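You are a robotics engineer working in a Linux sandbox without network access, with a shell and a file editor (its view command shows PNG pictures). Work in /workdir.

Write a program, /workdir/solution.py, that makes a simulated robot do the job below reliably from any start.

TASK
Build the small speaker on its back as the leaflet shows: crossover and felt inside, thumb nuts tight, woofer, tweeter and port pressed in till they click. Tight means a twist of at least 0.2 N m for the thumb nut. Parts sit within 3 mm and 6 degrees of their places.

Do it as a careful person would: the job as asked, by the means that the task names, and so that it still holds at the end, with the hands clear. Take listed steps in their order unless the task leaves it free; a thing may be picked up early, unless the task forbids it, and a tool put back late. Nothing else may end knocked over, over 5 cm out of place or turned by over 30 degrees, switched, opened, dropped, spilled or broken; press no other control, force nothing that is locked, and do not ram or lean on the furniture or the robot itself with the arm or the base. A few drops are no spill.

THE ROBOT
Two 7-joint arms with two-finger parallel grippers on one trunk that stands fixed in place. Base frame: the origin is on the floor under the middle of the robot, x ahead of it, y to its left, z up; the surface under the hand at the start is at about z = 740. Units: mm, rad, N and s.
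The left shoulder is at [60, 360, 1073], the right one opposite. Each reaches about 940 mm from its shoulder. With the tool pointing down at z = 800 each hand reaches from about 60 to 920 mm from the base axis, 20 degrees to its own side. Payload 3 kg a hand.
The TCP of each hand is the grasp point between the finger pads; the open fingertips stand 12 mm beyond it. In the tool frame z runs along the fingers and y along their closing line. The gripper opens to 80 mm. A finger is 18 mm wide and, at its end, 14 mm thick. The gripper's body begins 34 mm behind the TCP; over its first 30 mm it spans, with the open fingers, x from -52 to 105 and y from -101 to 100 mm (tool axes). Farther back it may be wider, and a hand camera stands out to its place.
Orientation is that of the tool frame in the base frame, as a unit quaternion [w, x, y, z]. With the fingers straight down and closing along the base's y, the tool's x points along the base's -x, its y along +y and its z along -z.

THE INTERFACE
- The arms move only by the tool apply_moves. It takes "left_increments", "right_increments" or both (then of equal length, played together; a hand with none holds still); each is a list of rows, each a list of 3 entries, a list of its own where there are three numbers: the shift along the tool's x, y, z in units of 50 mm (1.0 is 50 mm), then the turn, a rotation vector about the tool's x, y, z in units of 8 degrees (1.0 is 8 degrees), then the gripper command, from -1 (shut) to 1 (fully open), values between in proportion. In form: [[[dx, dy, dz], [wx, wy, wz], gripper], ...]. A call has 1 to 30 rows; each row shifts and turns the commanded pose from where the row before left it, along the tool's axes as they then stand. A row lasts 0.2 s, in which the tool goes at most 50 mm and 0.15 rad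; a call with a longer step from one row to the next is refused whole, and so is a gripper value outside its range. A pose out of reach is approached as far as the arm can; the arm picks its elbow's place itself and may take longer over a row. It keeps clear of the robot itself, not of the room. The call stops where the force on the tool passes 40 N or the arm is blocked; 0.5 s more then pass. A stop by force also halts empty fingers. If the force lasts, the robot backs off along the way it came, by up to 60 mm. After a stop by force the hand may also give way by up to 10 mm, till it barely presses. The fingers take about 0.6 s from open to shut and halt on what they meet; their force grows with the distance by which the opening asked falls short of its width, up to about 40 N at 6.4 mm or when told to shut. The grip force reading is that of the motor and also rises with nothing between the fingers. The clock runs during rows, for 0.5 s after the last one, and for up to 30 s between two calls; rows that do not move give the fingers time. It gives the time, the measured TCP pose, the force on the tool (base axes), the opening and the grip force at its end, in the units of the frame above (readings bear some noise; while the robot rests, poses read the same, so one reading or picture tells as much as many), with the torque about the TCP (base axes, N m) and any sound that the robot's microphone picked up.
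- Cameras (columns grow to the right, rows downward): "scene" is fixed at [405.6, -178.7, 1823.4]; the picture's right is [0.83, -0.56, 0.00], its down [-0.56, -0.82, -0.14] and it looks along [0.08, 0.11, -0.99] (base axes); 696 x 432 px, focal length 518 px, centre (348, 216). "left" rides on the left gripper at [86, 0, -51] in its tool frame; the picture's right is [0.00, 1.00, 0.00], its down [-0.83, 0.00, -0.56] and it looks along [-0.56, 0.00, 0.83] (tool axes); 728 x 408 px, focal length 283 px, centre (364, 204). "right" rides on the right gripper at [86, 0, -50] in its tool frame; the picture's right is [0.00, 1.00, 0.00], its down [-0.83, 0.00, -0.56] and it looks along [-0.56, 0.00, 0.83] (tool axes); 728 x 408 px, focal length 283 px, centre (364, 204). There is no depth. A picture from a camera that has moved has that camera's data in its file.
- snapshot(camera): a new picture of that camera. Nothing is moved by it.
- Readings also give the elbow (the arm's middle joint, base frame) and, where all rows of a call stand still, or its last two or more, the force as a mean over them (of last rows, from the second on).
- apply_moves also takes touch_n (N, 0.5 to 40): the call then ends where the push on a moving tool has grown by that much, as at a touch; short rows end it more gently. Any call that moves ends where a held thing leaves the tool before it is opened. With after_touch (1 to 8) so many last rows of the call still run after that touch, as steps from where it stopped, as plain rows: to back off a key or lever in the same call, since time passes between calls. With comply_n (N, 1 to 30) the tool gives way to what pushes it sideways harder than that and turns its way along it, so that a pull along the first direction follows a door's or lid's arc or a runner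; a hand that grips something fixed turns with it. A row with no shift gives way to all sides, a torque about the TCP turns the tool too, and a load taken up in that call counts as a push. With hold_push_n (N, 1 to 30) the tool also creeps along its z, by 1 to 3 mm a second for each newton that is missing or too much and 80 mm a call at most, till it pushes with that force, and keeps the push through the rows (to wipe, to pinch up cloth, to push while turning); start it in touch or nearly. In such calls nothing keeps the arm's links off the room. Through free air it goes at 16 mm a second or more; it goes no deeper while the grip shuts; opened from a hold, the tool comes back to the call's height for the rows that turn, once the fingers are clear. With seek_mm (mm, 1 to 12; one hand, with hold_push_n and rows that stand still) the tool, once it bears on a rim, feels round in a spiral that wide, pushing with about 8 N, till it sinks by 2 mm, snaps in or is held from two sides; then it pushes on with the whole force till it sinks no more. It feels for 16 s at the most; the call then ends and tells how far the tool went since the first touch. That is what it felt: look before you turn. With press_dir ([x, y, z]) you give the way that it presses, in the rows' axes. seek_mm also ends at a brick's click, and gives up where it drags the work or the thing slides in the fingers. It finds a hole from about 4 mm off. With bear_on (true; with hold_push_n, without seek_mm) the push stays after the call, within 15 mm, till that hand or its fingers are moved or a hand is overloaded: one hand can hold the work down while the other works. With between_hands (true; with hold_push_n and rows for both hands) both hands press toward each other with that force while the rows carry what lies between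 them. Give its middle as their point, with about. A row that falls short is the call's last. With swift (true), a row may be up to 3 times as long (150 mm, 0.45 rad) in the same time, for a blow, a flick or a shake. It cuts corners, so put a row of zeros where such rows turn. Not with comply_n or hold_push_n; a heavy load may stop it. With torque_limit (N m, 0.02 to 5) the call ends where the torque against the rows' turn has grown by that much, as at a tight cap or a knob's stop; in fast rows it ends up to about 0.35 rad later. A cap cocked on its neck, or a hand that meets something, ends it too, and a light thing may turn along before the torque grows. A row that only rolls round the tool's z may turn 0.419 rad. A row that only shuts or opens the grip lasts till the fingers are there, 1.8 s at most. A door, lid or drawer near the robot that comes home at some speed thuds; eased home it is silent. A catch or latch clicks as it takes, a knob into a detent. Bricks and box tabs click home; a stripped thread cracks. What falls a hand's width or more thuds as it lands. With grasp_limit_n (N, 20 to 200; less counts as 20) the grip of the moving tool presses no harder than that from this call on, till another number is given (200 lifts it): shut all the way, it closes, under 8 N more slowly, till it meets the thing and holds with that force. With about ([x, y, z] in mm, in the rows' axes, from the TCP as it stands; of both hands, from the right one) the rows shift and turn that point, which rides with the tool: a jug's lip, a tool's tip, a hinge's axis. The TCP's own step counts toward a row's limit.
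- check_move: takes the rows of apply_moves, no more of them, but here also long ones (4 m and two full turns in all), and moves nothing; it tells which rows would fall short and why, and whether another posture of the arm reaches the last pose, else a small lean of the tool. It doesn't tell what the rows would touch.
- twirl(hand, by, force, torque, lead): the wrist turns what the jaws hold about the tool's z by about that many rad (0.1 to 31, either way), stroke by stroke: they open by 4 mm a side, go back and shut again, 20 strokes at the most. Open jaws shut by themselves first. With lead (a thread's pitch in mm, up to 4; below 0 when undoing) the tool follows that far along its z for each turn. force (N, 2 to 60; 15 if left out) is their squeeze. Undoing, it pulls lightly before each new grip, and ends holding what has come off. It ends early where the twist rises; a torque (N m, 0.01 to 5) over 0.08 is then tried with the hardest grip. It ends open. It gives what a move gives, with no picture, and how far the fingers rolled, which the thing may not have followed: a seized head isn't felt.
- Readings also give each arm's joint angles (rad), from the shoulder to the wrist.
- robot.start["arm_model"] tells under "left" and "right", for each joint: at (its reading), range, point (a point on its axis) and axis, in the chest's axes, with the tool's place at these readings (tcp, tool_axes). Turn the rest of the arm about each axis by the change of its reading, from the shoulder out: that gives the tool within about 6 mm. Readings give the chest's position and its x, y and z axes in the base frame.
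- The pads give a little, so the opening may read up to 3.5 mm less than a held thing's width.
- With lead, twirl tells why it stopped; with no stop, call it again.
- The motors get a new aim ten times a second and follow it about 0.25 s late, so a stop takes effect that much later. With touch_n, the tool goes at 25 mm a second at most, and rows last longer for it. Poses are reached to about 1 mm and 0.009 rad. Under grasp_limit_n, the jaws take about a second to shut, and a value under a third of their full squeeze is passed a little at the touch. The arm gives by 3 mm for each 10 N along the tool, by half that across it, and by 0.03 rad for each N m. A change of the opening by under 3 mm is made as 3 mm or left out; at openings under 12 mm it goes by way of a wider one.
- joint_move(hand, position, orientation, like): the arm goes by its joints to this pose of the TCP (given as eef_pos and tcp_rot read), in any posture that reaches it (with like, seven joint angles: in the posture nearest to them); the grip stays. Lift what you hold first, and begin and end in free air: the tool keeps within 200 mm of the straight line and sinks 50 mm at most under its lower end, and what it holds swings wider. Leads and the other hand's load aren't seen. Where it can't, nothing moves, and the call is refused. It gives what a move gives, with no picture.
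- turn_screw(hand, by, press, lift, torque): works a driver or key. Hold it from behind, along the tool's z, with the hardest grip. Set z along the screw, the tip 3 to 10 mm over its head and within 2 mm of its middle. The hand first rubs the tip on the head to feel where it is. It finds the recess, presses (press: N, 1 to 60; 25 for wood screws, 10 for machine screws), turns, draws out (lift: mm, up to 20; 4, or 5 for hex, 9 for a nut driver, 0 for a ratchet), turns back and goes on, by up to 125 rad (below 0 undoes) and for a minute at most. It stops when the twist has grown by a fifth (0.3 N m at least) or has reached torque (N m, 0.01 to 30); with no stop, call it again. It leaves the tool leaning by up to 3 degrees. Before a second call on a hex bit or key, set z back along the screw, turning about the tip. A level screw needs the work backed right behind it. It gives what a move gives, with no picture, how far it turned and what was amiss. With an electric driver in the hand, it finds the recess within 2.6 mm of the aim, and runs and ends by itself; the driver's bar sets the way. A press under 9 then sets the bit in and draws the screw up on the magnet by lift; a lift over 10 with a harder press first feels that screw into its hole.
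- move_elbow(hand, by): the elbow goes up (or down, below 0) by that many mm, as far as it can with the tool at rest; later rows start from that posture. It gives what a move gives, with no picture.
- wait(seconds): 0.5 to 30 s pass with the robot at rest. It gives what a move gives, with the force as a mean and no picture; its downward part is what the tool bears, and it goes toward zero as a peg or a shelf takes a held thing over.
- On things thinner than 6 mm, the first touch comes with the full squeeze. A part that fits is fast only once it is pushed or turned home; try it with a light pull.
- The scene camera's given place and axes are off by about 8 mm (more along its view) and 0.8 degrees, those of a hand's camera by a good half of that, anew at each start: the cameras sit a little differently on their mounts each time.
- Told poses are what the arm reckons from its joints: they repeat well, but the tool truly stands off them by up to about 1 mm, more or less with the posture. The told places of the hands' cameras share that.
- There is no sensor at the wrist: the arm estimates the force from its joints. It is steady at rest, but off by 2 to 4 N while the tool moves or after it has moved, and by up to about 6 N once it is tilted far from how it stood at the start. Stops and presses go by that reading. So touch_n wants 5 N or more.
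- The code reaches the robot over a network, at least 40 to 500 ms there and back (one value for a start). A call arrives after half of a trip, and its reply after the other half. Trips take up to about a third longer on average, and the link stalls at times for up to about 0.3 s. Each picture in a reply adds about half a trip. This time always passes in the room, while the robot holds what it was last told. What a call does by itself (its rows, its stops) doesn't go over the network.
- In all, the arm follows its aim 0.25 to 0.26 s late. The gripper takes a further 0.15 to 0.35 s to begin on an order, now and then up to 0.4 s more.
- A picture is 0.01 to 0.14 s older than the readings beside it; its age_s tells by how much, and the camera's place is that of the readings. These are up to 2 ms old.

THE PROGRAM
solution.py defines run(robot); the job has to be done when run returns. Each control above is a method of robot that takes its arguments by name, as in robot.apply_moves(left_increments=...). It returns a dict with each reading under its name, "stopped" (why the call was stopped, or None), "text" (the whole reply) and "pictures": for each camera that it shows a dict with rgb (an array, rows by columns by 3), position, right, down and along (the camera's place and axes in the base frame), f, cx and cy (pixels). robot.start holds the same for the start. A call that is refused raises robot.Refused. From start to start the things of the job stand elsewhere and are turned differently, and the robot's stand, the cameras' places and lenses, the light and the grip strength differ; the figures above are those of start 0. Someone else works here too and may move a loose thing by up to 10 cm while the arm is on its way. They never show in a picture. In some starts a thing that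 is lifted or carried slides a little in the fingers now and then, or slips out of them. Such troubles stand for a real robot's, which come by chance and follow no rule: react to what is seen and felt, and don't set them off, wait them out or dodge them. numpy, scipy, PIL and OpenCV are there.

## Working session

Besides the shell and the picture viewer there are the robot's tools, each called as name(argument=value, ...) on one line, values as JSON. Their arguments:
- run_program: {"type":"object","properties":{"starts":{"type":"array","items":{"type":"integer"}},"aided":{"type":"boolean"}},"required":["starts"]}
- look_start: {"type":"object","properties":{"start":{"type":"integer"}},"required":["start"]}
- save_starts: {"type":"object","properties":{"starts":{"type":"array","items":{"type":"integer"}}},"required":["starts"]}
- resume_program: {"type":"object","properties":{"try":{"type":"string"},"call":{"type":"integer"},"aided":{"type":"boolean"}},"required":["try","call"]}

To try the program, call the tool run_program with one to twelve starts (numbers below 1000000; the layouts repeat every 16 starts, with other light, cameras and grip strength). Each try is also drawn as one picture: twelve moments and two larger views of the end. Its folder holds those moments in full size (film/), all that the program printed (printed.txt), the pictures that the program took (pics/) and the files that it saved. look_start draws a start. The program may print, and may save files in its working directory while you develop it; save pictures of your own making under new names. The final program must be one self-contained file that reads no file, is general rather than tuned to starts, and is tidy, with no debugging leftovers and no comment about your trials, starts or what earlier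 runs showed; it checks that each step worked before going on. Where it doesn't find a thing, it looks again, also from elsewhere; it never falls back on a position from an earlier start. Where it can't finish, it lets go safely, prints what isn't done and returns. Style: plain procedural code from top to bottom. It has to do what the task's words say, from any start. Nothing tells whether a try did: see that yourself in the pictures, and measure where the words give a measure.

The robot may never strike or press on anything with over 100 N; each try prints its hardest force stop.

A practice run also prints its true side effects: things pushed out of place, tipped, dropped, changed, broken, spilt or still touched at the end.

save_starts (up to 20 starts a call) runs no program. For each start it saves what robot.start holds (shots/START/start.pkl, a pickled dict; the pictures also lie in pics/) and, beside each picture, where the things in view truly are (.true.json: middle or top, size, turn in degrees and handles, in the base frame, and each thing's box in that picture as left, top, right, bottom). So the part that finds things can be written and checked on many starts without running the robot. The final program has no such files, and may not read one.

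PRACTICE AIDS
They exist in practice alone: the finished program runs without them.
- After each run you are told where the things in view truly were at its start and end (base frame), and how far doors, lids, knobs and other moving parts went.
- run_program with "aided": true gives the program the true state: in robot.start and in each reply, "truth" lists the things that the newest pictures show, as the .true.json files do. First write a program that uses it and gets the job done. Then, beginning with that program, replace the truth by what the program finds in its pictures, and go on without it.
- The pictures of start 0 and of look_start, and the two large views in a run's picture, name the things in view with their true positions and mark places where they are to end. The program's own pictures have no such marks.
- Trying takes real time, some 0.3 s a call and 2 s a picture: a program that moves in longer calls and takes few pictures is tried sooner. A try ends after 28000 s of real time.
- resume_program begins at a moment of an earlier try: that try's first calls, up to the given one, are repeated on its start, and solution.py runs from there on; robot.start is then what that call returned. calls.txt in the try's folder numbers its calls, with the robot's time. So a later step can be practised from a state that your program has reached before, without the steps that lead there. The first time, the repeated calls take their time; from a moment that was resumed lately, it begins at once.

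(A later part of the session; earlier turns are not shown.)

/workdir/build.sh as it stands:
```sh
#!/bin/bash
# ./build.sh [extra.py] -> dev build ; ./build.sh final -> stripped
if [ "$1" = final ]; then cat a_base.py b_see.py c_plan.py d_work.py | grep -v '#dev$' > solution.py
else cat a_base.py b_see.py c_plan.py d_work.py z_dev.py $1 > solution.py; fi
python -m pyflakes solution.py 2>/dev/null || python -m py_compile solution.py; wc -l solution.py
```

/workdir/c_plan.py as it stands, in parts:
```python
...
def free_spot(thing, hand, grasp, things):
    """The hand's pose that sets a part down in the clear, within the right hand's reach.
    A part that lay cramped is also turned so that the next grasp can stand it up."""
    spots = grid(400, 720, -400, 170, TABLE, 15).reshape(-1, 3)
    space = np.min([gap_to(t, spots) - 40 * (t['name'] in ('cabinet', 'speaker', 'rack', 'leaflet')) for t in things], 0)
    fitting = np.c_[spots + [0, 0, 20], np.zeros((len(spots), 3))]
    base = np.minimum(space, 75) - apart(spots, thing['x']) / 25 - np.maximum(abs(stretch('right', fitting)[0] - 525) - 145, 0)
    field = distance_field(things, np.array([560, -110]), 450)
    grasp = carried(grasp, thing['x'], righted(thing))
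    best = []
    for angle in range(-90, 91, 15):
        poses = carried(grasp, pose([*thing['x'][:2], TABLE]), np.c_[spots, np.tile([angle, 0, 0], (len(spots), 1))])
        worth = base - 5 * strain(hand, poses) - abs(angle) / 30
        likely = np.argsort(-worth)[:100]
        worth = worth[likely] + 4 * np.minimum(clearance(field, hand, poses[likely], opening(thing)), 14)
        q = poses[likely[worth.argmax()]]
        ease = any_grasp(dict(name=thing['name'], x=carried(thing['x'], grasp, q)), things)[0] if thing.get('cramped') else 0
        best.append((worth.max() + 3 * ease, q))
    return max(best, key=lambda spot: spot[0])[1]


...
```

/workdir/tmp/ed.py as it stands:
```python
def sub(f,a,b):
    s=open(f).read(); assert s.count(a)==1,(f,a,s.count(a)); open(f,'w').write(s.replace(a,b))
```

run_program(starts=[328,334,335,337], aided=true)

```text
start 328: the program ran to its end; ended at 595 s after 213 calls; force stops 0; side effects: none; picture: runs/053_start328/film.png
truly, at the start (base frame, mm): speaker cabinet middle [700.0, -159.0, 789.0], turned -93.0 degrees; crossover board middle [655.0, 103.0, 754.0], turned -6.0 degrees; felt block middle [783.0, 0.0, 753.0], turned -155.0 degrees; baffle board middle [750.0, -360.0, 766.0], turned -115.0 degrees; woofer middle [481.0, -56.0, 759.0], turned -161.0 degrees; tweeter middle [561.0, 32.0, 752.0], turned -66.0 degrees; port tube middle [772.0, 95.0, 758.0], turned 122.0 degrees; thumb nut middle [544.0, -175.0, 747.0], turned 71.0 degrees; thumb nut middle [674.0, 7.0, 747.0], turned -90.0 degrees; thumb nut middle [572.0, -402.0, 747.0], turned 43.0 degrees; thumb nut middle [587.0, -258.0, 747.0], turned -76.0 degrees; baffle rest middle [731.0, -351.0, 751.0], turned -115.0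 degrees; short glass valve middle [691.0, 255.0, 788.0], turned -90.0 degrees; lamp lens middle [622.0, 184.0, 754.0], turned -90.0 degrees; metal valve middle [753.0, 195.0, 779.0], turned -90.0 degrees; control knob middle [622.0, 231.0, 754.0], turned -90.0 degrees
truly, at the end (base frame, mm): speaker cabinet middle [700.0, -159.0, 789.0], turned -93.0 degrees; crossover board middle [655.0, 103.0, 754.0], turned -6.0 degrees; felt block middle [783.0, 0.0, 753.0], turned -155.0 degrees; baffle board middle [750.0, -360.0, 766.0], turned -115.0 degrees; woofer middle [481.0, -56.0, 759.0], turned -161.0 degrees; tweeter middle [537.0, -578.0, 752.0], turned 151.0 degrees; port tube middle [772.0, 95.0, 758.0], turned 122.0 degrees; thumb nut middle [544.0, -175.0, 747.0], turned 71.0 degrees; thumb nut middle [522.0, -310.0, 747.0], turned 105.0 degrees; thumb nut middle [535.0, -403.0, 747.0], turned -77.0 degrees; thumb nut middle [587.0, -258.0, 747.0], turned -76.0 degrees; baffle rest middle [731.0, -351.0, 751.0], turned -115.0 degrees; control knob middle [622.0, 325.0, 754.0], turned -90.0 degrees; control knob middle [622.0, 278.0, 754.0], turned -90.0 degrees; control knob middle [622.0, 231.0, 754.0], turned -90.0 degrees; short glass valve middle [691.0, 255.0, 788.0], turned -90.0 degrees
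refetch: no hand can get at the tweeter
refetch: no hand can get at the tweeter
Not done: refetch

start 334: the program ran to its end; ended at 476 s after 182 calls; force stops 0; side effects: none; picture: runs/053_start334/film.png
truly, at the start (base frame, mm): speaker cabinet middle [668.0, -210.0, 789.0], turned -90.0 degrees; crossover board middle [655.0, -67.0, 754.0], turned -95.0 degrees; felt block middle [757.0, -62.0, 753.0], turned -71.0 degrees; baffle board middle [690.0, -405.0, 766.0], turned -80.0 degrees; woofer middle [628.0, 40.0, 759.0], turned 59.0 degrees; tweeter middle [718.0, 29.0, 752.0], turned 140.0 degrees; port tube middle [428.0, -44.0, 758.0], turned 75.0 degrees; thumb nut middle [503.0, -285.0, 747.0], turned 118.0 degrees; thumb nut middle [481.0, -64.0, 747.0], turned 119.0 degrees; thumb nut middle [448.0, -419.0, 747.0], turned 108.0 degrees; thumb nut middle [438.0, -202.0, 747.0], turned 89.0 degrees; short glass valve middle [641.0, 205.0, 788.0], turned -90.0 degrees; transformer module middle [703.0, 205.0, 775.0], turned -90.0 degrees; metal valve middle [703.0, 145.0, 779.0], turned -90.0 degrees; control knob middle [572.0, 181.0, 754.0], turned -90.0 degrees; short glass valve middle [703.0, 265.0, 788.0], turned -90.0 degrees
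truly, at the end (base frame, mm): speaker cabinet middle [668.0, -210.0, 789.0], turned -90.0 degrees; crossover board middle [655.0, -67.0, 754.0], turned -95.0 degrees; felt block middle [757.0, -62.0, 753.0], turned -71.0 degrees; baffle board middle [690.0, -405.0, 766.0], turned -80.0 degrees; woofer middle [628.0, 40.0, 759.0], turned 59.0 degrees; tweeter middle [401.0, -26.0, 752.0], turned 94.0 degrees; port tube middle [507.0, -399.0, 758.0], turned -8.0 degrees; thumb nut middle [503.0, -285.0, 747.0], turned 118.0 degrees; thumb nut middle [481.0, -64.0, 747.0], turned 119.0 degrees; thumb nut middle [461.0, -145.0, 747.0], turned 111.0 degrees; thumb nut middle [431.0, 80.0, 747.0], turned 66.0 degrees; baffle rest middle [669.0, -409.0, 751.0], turned -80.0 degrees; control knob middle [572.0, 275.0, 754.0], turned -90.0 degrees; control knob middle [572.0, 228.0, 754.0], turned -90.0 degrees; short glass valve middle [641.0, 205.0, 788.0], turned -90.0 degrees; preamp chassis middle [650.0, 505.0, 792.0], turned -90.0 degrees
The speaker is built.

start 335: the program ran to its end; ended at 375 s after 152 calls; force stops 0; side effects: none; picture: runs/053_start335/film.png
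truly, at the start (base frame, mm): speaker cabinet middle [740.0, -143.0, 789.0], turned -98.0 degrees; crossover board middle [533.0, -210.0, 754.0], turned -124.0 degrees; felt block middle [825.0, -6.0, 753.0], turned -81.0 degrees; baffle board middle [693.0, -318.0, 766.0], turned -87.0 degrees; woofer middle [501.0, 18.0, 759.0], turned 66.0 degrees; tweeter middle [741.0, -10.0, 752.0], turned 73.0 degrees; port tube middle [781.0, 99.0, 758.0], turned -73.0 degrees; thumb nut middle [550.0, -102.0, 747.0], turned 89.0 degrees; thumb nut middle [656.0, 66.0, 747.0], turned 50.0 degrees; thumb nut middle [518.0, -344.0, 747.0], turned 22.0 degrees; thumb nut middle [693.0, -444.0, 747.0], turned 131.0 degrees; lamp lens middle [622.0, 184.0, 754.0], turned -90.0 degrees; short glass valve middle [691.0, 255.0, 788.0], turned -90.0 degrees; control knob middle [622.0, 231.0, 754.0], turned -90.0 degrees; metal valve middle [753.0, 195.0, 779.0], turned -90.0 degrees; control knob middle [622.0, 278.0, 754.0], turned -90.0 degrees
truly, at the end (base frame, mm): speaker cabinet middle [715.0, -171.0, 789.0], turned -98.0 degrees; crossover board middle [533.0, -210.0, 754.0], turned -124.0 degrees; felt block middle [825.0, -6.0, 753.0], turned -81.0 degrees; baffle board middle [693.0, -318.0, 766.0], turned -87.0 degrees; woofer middle [501.0, 18.0, 759.0], turned 66.0 degrees; tweeter middle [521.0, -401.0, 752.0], turned 38.0 degrees; port tube middle [781.0, 99.0, 758.0], turned -73.0 degrees; thumb nut middle [550.0, -102.0, 747.0], turned 89.0 degrees; thumb nut middle [699.0, 19.0, 747.0], turned 10.0 degrees; thumb nut middle [460.0, -145.0, 747.0], turned 8.0 degrees; thumb nut middle [693.0, -444.0, 747.0], turned 131.0 degrees; baffle rest middle [671.0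, -320.0, 751.0], turned -87.0 degrees; control knob middle [622.0, 325.0, 754.0], turned -90.0 degrees; control knob middle [622.0, 278.0, 754.0], turned -90.0 degrees; control knob middle [622.0, 231.0, 754.0], turned -90.0 degrees; short glass valve middle [691.0, 255.0, 788.0], turned -90.0 degrees
The speaker is built.

start 337: the program ran to its end; ended at 626 s after 252 calls; force stops 0; side effects: none; picture: runs/053_start337/film.png
truly, at the start (base frame, mm): speaker cabinet middle [725.0, -220.0, 789.0], turned -91.0 degrees; crossover board middle [500.0, -131.0, 754.0], turned -111.0 degrees; felt block middle [848.0, -83.0, 753.0], turned -93.0 degrees; baffle board middle [773.0, -375.0, 766.0], turned -87.0 degrees; woofer middle [741.0, -36.0, 759.0], turned 60.0 degrees; tweeter middle [744.0, 56.0, 752.0], turned 80.0 degrees; port tube middle [592.0, 65.0, 758.0], turned 73.0 degrees; thumb nut middle [881.0, 53.0, 747.0], turned 37.0 degrees; thumb nut middle [577.0, -182.0, 747.0], turned -57.0 degrees; thumb nut middle [830.0, -485.0, 747.0], turned -113.0 degrees; thumb nut middle [536.0, -281.0, 747.0], turned -15.0 degrees; lamp lens middle [672.0, 134.0, 754.0], turned -90.0 degrees; control knob middle [672.0, 181.0, 754.0], turned -90.0 degrees; control knob middle [672.0, 228.0, 754.0], turned -90.0 degrees; short glass valve middle [741.0, 205.0, 788.0], turned -90.0 degrees; control knob middle [672.0, 275.0, 754.0], turned -90.0 degrees
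truly, at the end (base frame, mm): speaker cabinet middle [725.0, -220.0, 789.0], turned -91.0 degrees; crossover board middle [500.0, -131.0, 754.0], turned -111.0 degrees; felt block middle [848.0, -83.0, 753.0], turned -93.0 degrees; baffle board middle [773.0, -375.0, 766.0], turned -87.0 degrees; woofer middle [741.0, -36.0, 759.0], turned 60.0 degrees; tweeter middle [744.0, 56.0, 752.0], turned 80.0 degrees; port tube middle [414.0, -69.0, 758.0], turned 14.0 degrees; thumb nut middle [881.0, 53.0, 747.0], turned 37.0 degrees; thumb nut middle [577.0, -182.0, 747.0], turned -57.0 degrees; thumb nut middle [548.0, -381.0, 747.0], turned -9.0 degrees; thumb nut middle [569.0, -403.0, 747.0], turned -1.0 degrees; baffle rest middle [752.0, -376.0, 751.0], turned -87.0 degrees; control knob middle [672.0, 275.0, 754.0], turned -90.0 degrees; control knob middle [672.0, 228.0, 754.0], turned -90.0 degrees; control knob middle [672.0, 181.0, 754.0], turned -90.0 degrees; short glass valve middle [741.0, 205.0, 788.0], turned -90.0 degrees
right: a move of the right hand ended early: stopped in row 6 (right hand): the held thing left the tool; the commanded pose is now the measured one
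refetch: the right hand did not get through: stopped in row 16 (right hand): the held thing left the tool; the commanded pose is now the measured one
refetch: the right hand did not get through: stopped in row 18 (right hand): the held thing left the tool; the commanded pose is now the measured one
Not done: refetch
```

```bash
cd /workdir; for s in 328 334 335 337; do echo == $s; grep 'wall\|DROP\|EXAMINE\|relocate\|TROUB\|EXTRA\|AFRESH\|REFUSED\|put down' runs/053_start$s/log.txt | cut -c1-190 | head -50; done
```

```text
== 328
  24.1 wall -602.0
  56.4 DROP nut [ 430.  -529.7  800.   -90.     0.   -26. ] 25.8382668840258
  95.5 DROP nut [ 650.  -524.3  800.   -90.     0.   -26. ] 0.8728565162970696
 128.9 DROP tweeter [ 540. -553.  800.  -90.    0.  -26.] 4.095452671942378
 169.6 wall -602.0
 192.0 EXAMINE tweeter [ 536.  -579.1  740.     0.     0.     0. ] [-1.  -1.1  0.  -0. ] tilt 0
 210.6 EXAMINE nut [ 433.9 -545.8  752.2    0.   -31.    83.7] [-0.7 -0.4  0.3 -0. ] tilt 90
 210.6 relocate nut [ 433.9 -545.8  752.2    0.   -31.    83.7] CRAMPED 2.5 right [ 436.5 -551.2  757.   -92.2   -1.6  -14.3] 27.0
 258.5 put down nut [ 540.9 -400.5  758.7  -32.2   11.6   -8.5] z 758.3 [1.2, -0.4, 0.8]
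 271.0 EXAMINE nut [ 534.8 -400.6  752.4    0.   -88.1   14.9] [-0.3 -0.8  0.4  0. ] tilt 90
 271.0 relocate nut [ 534.8 -400.6  752.4    0.   -88.1   14.9]  6.7 right [ 549.3 -403.   757.5   -9.6  -43.4    7.3] 20.1
 317.0 put down nut [ 535.  -400.   758.4  -99.6   -4.   -23.7] z 755.6 [0.9, -2.8, 1.2]
 334.9 EXAMINE nut [ 534.7 -403.3  740.     0.     0.     0. ] [-0.3 -0.3  0.   0. ] tilt 0
 355.1 EXAMINE nut [ 662.3 -555.3  752.5    0.    43.   -80.2] [ 0.9 -4.1  0.4 -0. ] tilt 90
 355.1 relocate nut [ 662.3 -555.3  752.5    0.    43.   -80.2]  6.5 right [ 656.3 -544.2  757.4  -61.5   12.9  -24.2] 12.0
 399.4 put down nut [ 519.9 -310.   756.3  -31.5  -34.5   21.3] z 753.3122129254165 [-2.4, 1.0, 3.8]
 413.3 EXAMINE nut [ 518.5 -310.4  755.4    0.   179.1  -22.8] [-0.4 -0.4  1.4  0. ] tilt 180
 413.3 relocate nut [ 518.5 -310.4  755.4    0.   -22.8 -179.1]  -1.0 right [ 518.9 -308.3  760.1  -92.9   -4.2  -23.6] 16.0
 471.0 put down nut [ 522.4 -310.2  758.2   -2.1  -51.8    5.3] z 758.8 [-2.0, 1.1, 4.8]
 486.4 EXAMINE nut [ 522.  -317.8  752.8    0.    90.4  -12.1] [ 0.  -0.9  0.6  0. ] tilt 90
 486.4 relocate nut [ 522.  -317.8  752.8    0.    90.4  -12.1]  -1.6 right [ 510.7 -316.2  757.4   -7.    15.7   -3.1] 34.0
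 528.2 put down nut [ 519.9 -309.9  755.    -6.4  -51.7    5.8] z 757.1 [-2.2, 0.7, 2.9]
 541.6 EXAMINE nut [ 522.3 -310.8  740.     0.     0.     0. ] [ 0.3 -0.8  0.   0. ] tilt 0
 541.6 relocate tweeter [ 536.  -579.1  740.     0.     0.     0. ]  -54.6 right [ 536.6 -576.4  765.1  -88.4   -6.4  -28.2] 21.0
 541.6 TROUBLE refetch no hand can get at the tweeter
 577.1 wall -602.0
 588.0 relocate tweeter [ 536. -580.  740.    0.    0.    0.]  -55.4 right [ 536.7 -577.2  765.1  -88.1   -7.3  -28.3] 20.3
 588.0 TROUBLE refetch no hand can get at the tweeter
== 334
  25.6 wall -650.0
  57.0 DROP nut [ 650.  -577.6  800.   -90.     0.   -26. ] 0.8267076262778275
  89.8 DROP nut [ 540.  -580.7  800.   -90.     0.   -26. ] 2.6669063248599807
 122.1 DROP port [ 750.  -585.4  800.   -90.     0.   -26. ] 0.8314897909625213
 160.3 DROP tweeter [ 430.  -595.1  800.   -90.     0.   -26. ] 21.658695164466934
 210.5 wall -650.0
 232.2 EXAMINE port [ 749.8 -599.8  749.8    0.     5.5  -78.3] [ 0.5 -0.2  0.4  0. ] tilt 79
 232.2 relocate port [ 749.8 -599.8  749.8    0.     5.5  -78.3]  3.6 right [ 748.3 -567.   763.6  -81.    -8.4  -17.1] 11.0
 273.9 put down port [ 505.4 -399.2  777.1  -30.   -45.5   25.1] z 777.3 [0.6, 0.1, 3.5]
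 287.3 EXAMINE port [ 507.  -399.4  740.     0.     0.     0. ] [-0.  -0.4  0.   0. ] tilt 0
 308.8 EXAMINE tweeter [ 432.2 -591.6  740.     0.     0.     0. ] [ 0.2 -0.6  0.  -0. ] tilt 0
 329.4 EXAMINE nut [ 650.1 -583.5  740.     0.     0.     0. ] [ 0.1  0.5  0.  -0. ] tilt 0
 350.0 EXAMINE nut [ 540.2 -587.4  740.     0.     0.     0. ] [ 0.2 -0.4  0.  -0. ] tilt 0
 350.0 relocate tweeter [ 432.2 -591.6  740.     0.     0.     0. ]  9.0 right [ 432.6 -590.7  764.7 -109.2   -4.3  -11.4] 34.0
 395.2 put down tweeter [399.1 -24.6 764.4 -19.2  11.4  -4.3] z 764.3 [0.2, 1.1, 1.4]
 398.6 relocate nut [ 650.1 -583.5  740.     0.     0.     0. ]  8.9 right [ 650.4 -582.7  755.9 -107.6   -3.    -9.3] 29.0
 431.2 put down nut [ 459.3 -144.8  755.6  -17.6    9.3   -3. ] z 755.6 [1.1, -0.2, 0.1]
 434.6 relocate nut [ 540.2 -587.4  740.     0.     0.     0. ]  9.1 right [ 539.9 -586.6  756.   -68.1    4.1  -10.2] 34.0
 467.5 put down nut [429.2  79.7 756.2  21.9  10.2   4.1] z 756.2 [0.8, 1.8, 0.8]
== 335
  22.1 wall -598.0
  77.7 DROP nut [ 750.  -523.4  800.   -90.     0.   -26. ] 0.877467495032093
 111.7 DROP nut [ 540.  -510.9  800.   -90.     0.   -26. ] 5.691669102194372
 142.0 DROP tweeter [ 430.  -515.8  800.   -90.     0.   -26. ] 26.465804553248887
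 190.8 wall -598.0
 214.9 EXAMINE tweeter [ 431.5 -522.4  740.     0.     0.     0. ] [ 1.5 -0.4  0.   0. ] tilt 0
 233.8 EXAMINE nut [ 540.9 -517.   740.     0.     0.     0. ] [ 0.9 -0.   0.   0. ] tilt 0
 251.8 EXAMINE nut [ 751.7 -529.4  740.     0.     0.     0. ] [ 1.7 -0.4  0.   0. ] tilt 0
 251.8 relocate tweeter [ 431.5 -522.4  740.     0.     0.     0. ]  9.1 right [ 431.8 -521.9  764.4 -113.4   -3.2   -6.7] 34.0
 294.1 put down tweeter [ 519.5 -399.8  764.7  -23.4    6.7   -3.2] z 764.7 [0.8, -1.9, 2.3]
 297.5 relocate nut [ 540.9 -517.   740.     0.     0.     0. ]  9.8 right [ 540.6 -516.6  755.4  -54.6    3.7   -5.2] 34.0
 328.8 put down nut [ 459.5 -145.2  756.    20.4    6.     2.2] z 756.0 [0.0, -0.5, 2.7]
 332.1 relocate nut [ 751.7 -529.4  740.     0.     0.     0. ]  9.2 right [ 751.4 -528.7  755.8  -67.8    3.4   -8.6] 28.0
 368.6 put down nut [699.3  19.7 755.2  22.2   8.6   3.4] z 755.2 [0.1, -2.7, 2.1]
== 337
  22.5 wall -650.0
  55.4 DROP nut [ 650.  -569.1  800.   -90.     0.   -26. ] 0.8339754886430127
  61.0    EXTRA right ['heard: thud', 'stopped in row 9 (right hand): the held thing left the tool; the commanded pose is now the measured one']
  61.0 TROUBLE sabotage the right hand did not get through: stopped in row 9 (right hand): the held thing left the tool; the commanded pose is now the measured one
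  75.9 DROP nut [ 430.  -563.9  800.   -90.     0.   -26. ] 23.892669808747296
 107.6 DROP port [ 540.  -575.4  800.   -90.     0.   -26. ] 2.9634208619535727
 148.7 wall -650.0
 171.6 EXAMINE port [ 540.2 -587.3  751.5    0.     1.   -78.4] [ 0.  -0.7  2.1 -0. ] tilt 79
 171.6 relocate port [ 540.2 -587.3  751.5    0.     1.   -78.4]  6.2 right [ 540.2 -553.5  763.   -85.5   -4.   -26.4] 24.8
 196.6    EXTRA right ['stopped in row 6 (right hand): the held thing left the tool; the commanded pose is now the measured one']
 196.6 TROUBLE right a move of the right hand ended early: stopped in row 6 (right hand): the held thing left the tool; the commanded pose is now the measured one
 225.0 wall -652.0
 247.5 EXAMINE port [ 539.8 -561.7  740.     0.     0.     0. ] [-0.2 -1.7  0.   0. ] tilt 0
 266.5 EXAMINE nut [ 427.2 -567.2  740.     0.     0.     0. ] [ 0.2 -2.2  0.   0. ] tilt 0
 285.1 EXAMINE nut [ 621.4 -545.2  755.2    0.   177.8   30. ] [ 0.4 -1.2  1.2  0. ] tilt 180
 285.1 relocate nut [ 621.4 -545.2  755.2    0.    30.  -177.8]  2.5 right [ 621.  -543.   758.3  -80.5    4.1  -24.2] 18.0
 329.2 put down nut [ 567.6 -400.2  758.3   -5.5  -51.2    4.9] z 759.1 [2.1, -0.8, 1.9]
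 343.8 EXAMINE nut [ 566.9 -400.8  752.4    0.    90.3   -8.7] [ 1.  -1.1  0.3  0. ] tilt 90
 343.8 relocate nut [ 566.9 -400.8  752.4    0.    90.3   -8.7]  6.0 right [ 555.6 -399.7  757.1   -5.8   16.3   -1.1] 34.0
 384.7 put down nut [ 566.4 -400.2  755.6   -6.1  -51.4    5.5] z 756.3 [2.5, -0.4, 2.9]
 399.6 EXAMINE nut [ 565.5 -400.   740.     0.     0.     0. ] [ 0.5 -1.   0.  -0. ] tilt 0
 435.6 wall -650.0
 444.7 relocate port [ 538. -560.  740.    0.    0.    0.]  10.5 right [ 537.8 -559.8  776.2  -49.7    2.3   -2.8] 34.0
 472.8    EXTRA right ['heard: thud', 'stopped in row 16 (right hand): the held thing left the tool; the commanded pose is now the measured one']
 472.8 TROUBLE refetch the right hand did not get through: stopped in row 16 (right hand): the held thing left the tool; the commanded pose is now the measured one
 496.1 wall -650.0
 517.1 EXAMINE port [ 427.6 -291.6  750.7    0.    56.1  -54.7] [-0.1 -0.3  1.4  0. ] tilt 79
 517.1 relocate port [ 427.6 -291.6  750.7    0.    56.1  -54.7]  7.1 left [ 403.2 -267.6  762.3  -42.8   20.1  -21.9] 12.0
 564.8 put down port [413.7 -68.5 777.9 -41.8 -28.6  25.6] z 774.9085747473034 [0.6, 2.7, -0.2]
 586.2 EXAMINE port [414.8 -69.7 740.    0.    0.    0. ] [ 0.8 -0.7  0.   0. ] tilt 0
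 586.2 relocate nut [ 426. -566.  740.    0.    0.    0.]  10.1 right [ 425.8 -565.7  755.3  -57.1    2.9   -4.4] 34.0
 623.1    EXTRA right ['heard: thud', 'stopped in row 18 (right hand): the held thing left the tool; the commanded pose is now the measured one']
 623.1 TROUBLE refetch the right hand did not get through: stopped in row 18 (right hand): the held thing left the tool; the commanded pose is now the measured one
```

```bash
cd /workdir && cat > tmp/p1.py <<'EOF'
import sys; sys.path.insert(0, 'tmp')
from ed import sub
sub('c_plan.py', '''    fitting = np.c_[spots + [0, 0, 20], np.zeros((len(spots), 3))]
''', '''    space = np.minimum(space, spots[:, 0] - 355)
    fitting = np.c_[spots + [0, 0, 20], np.zeros((len(spots), 3))]
''')
sub('c_plan.py', '''    """The hand's pose that sets a part down in the clear, within the right hand's reach.
''', '''    """The hand's pose that sets a part down in the clear, off the table's edge and within the right hand's reach.
''')
EOF
python tmp/p1.py; ./build.sh final && cp solution.py tmp/final_054.py && diff tmp/final_049.py solution.py
```

```text
1575 solution.py
20c20
< STATE = {}    # the robot, its last reply and the part in hand
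---
> STATE = {}    # the robot, its last reply, the part in hand and the y of the wall
212a213,221
> def hand_points(gap):
>     """Points on the fingers and on the body of a hand, in the tool's frame."""
>     fingers = [((0, s * (gap + thick) / 2, 9, thick / 2, 0), z) for s in (1, -1) for thick, z in ((15, 12), (17, 2), (21, -8), (26, -20))]
>     palm = [((0, 0, half, 100, 0), z) for half, z in ((15, -34), (18, -44), (21, -58), (26, -80))]
>     camera = [((-40, 0, 13, 17, 0), -45), ((-40, 0, 13, 17, 0), -70), ((66, 0, 37, 17, 0), -44), ((73, 0, 45, 17, 0), -64), ((73, 0, 45, 17, 0), -88)]
>     wrist = [(disc(48), z) for z in (-105, -135, -170, -205)]
>     return [np.vstack([contour(shape, z, step)[0] for shape, z in part]) for part, step in ((fingers, 6), (palm + camera + wrist, 12))]
> 
> 
298a308,326
> def shoulder_aim(hand, q):
>     """The first joint's angle at which the elbow stands over the arm."""
>     return np.radians(bearing(hand, wrist(q))) * (1 if hand == 'right' else -1)
> 
> 
> def wall_room(q):
>     """How much nearer to the wall the hand may go."""
>     side = q[..., 1] + (axes(q)[..., 1, :] @ np.vstack(hand_points(80)).T).min(-1)
>     return np.minimum(side - 10, wrist(q)[..., 1] - 100) - STATE['wall']
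> 
> 
> def along_wall(start, path):
>     """The path, bent outward where the turning hand would swing into the wall."""
>     way = np.vstack([np.linspace(a, b, 7)[1:] for a, b in zip([start, *path], path)])
>     short = np.maximum(-wall_room(way[:-1]), 0)
>     way[:-1, 1] += short
>     return way if short.any() else path
> 
> 
301c329
<     stopped = go(hand, *path)
---
>     stopped = go(hand, *along_wall(AT[hand], path))
304,306c332,333
<     ahead = np.radians(bearing(hand, wrist(q))) * (1 if hand == 'right' else -1)
<     if stopped or abs(joints[0] - ahead) > 0.2:
<         joints[[0, 2]] = ahead, 0
---
>     if stopped or abs(joints[0] - shoulder_aim(hand, q)) > 0.2:
>         joints[:3] = shoulder_aim(hand, q), joints[1] * np.cos(joints[2]), 0
482c509,510
<     view.update(yellow=ramp(-b - np.maximum(r, 0), 0.2, 0.35) * ramp(r, -0.3, -0.15),
---
>     view.update(light=light,
>                 yellow=ramp(-b - np.maximum(r, 0), 0.2, 0.35) * ramp(r, -0.3, -0.15),
529a558,565
> def find_wall(views):
>     """The y of the wall on the right, by the dark seam between it and the table."""
>     points = grid(420, 900, -770, -500, TABLE, 2)
>     light = evidence(views, 'light', points)
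>     seam = np.median(np.minimum(light[:, :-12], light[:, 12:]) - light[:, 6:-6], 0)
>     return points[0, 6 + seam.argmax(), 1]
> 
> 
766,774d801
< def hand_points(gap):
<     """Points on the fingers and on the body of a hand, in the tool's frame."""
<     fingers = [((0, s * (gap + thick) / 2, 9, thick / 2, 0), z) for s in (1, -1) for thick, z in ((15, 12), (17, 2), (21, -8), (26, -20))]
<     palm = [((0, 0, half, 100, 0), z) for half, z in ((15, -34), (18, -44), (21, -58), (26, -80))]
<     camera = [((-40, 0, 13, 17, 0), -45), ((-40, 0, 13, 17, 0), -70), ((66, 0, 37, 17, 0), -44), ((73, 0, 45, 17, 0), -64), ((73, 0, 45, 17, 0), -88)]
<     wrist = [(disc(48), z) for z in (-105, -135, -170, -205)]
<     return [np.vstack([contour(shape, z, step)[0] for shape, z in part]) for part, step in ((fingers, 6), (palm + camera + wrist, 12))]
< 
< 
814c841
<     """The pose q, shifted toward the shoulder or away from it as far as the arm's reach calls for."""
---
>     """The pose q, shifted as far as the arm's reach and the wall call for."""
820c847
<     return q
---
>     return q + pose([0, max(0, 10 - wall_room(q)), 0])
830c857
<         beyond = np.max([-112 - rolled, q[..., 3] - np.minimum(115, 250 + q[..., 1] / 2), -450 - wrist(q)[..., 1]], 0)
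---
>         beyond = np.max([-112 - rolled, q[..., 3] - np.minimum(115, 250 + q[..., 1] / 2), -wall_room(q)], 0)
916c943,944
<     """The hand's pose that sets a part down in the clear, within the right hand's reach."""
---
>     """The hand's pose that sets a part down in the clear, off the table's edge and within the right hand's reach.
>     A part that lay cramped is also turned so that the next grasp can stand it up."""
918a947
>     space = np.minimum(space, spots[:, 0] - 355)
929c958,960
<         best.append((worth.max(), poses[likely[worth.argmax()]]))
---
>         q = poses[likely[worth.argmax()]]
>         ease = any_grasp(dict(name=thing['name'], x=carried(thing['x'], grasp, q)), things)[0] if thing.get('cramped') else 0
>         best.append((worth.max() + 3 * ease, q))
980c1011
<     return search(name, views, (near, 1000, -620, 300), foot, np.arange(0, PERIOD.get(name, 1), 6), step)
---
>     return search(name, views, (near, 1000, STATE['wall'] - 10, 300), foot, np.arange(0, PERIOD.get(name, 1), 6), step)
1051a1083
>         STATE['wall'] = find_wall(views)
1079c1111
<     """Measures a part that may lie anyhow, from three sides, which differ from try to try."""
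---
>     """Measures a part that may lie anyhow, from three sides, which differ from try to try and face a wall that is near."""
1081c1113
<     sides = np.array([-50, 0, 50]) + (0, 15, -15)[STATE['try'] % 3]
---
>     sides = np.array([-50, 0, 50]) + (0, 15, -15)[STATE['try'] % 3] - 45 * ramp(x[1], -400, -500)
1116c1148,1149
<     """Brings the hand over a pose, high enough to pass everything on the way."""
---
>     """Brings the hand over a pose, high enough to pass everything on the way.
>     If the elbow would swing into the wall on the way down, the arm starts afresh from its parking place."""
1126a1160,1162
>     if wall_room(q) < 60 and reading(hand, 'joint angles')[0] < shoulder_aim(hand, q) - 0.2:
>         park(hand)
>         travel(hand, at_height(q, max(z, q[2])))
1181c1217,1220
<     thing['cramped'] = False
---
>     thing['cramped'], x = False, thing['x']
>     if tilt(x) > 170:
>         ways_over = [np.r_[x[:4], turn([0, 0, angle])[:2, :2] @ x[4:]] for angle in range(0, 360, 90)]
>         thing['x'] = max(ways_over, key=lambda way: any_grasp(dict(thing, x=way), without(thing, THINGS))[0])
1522c1561
<     STATE.update(robot=robot, reply=robot.start, held=None, clicked=False)
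---
>     STATE.update(robot=robot, reply=robot.start, held=None, clicked=False, wall=-np.inf)
```

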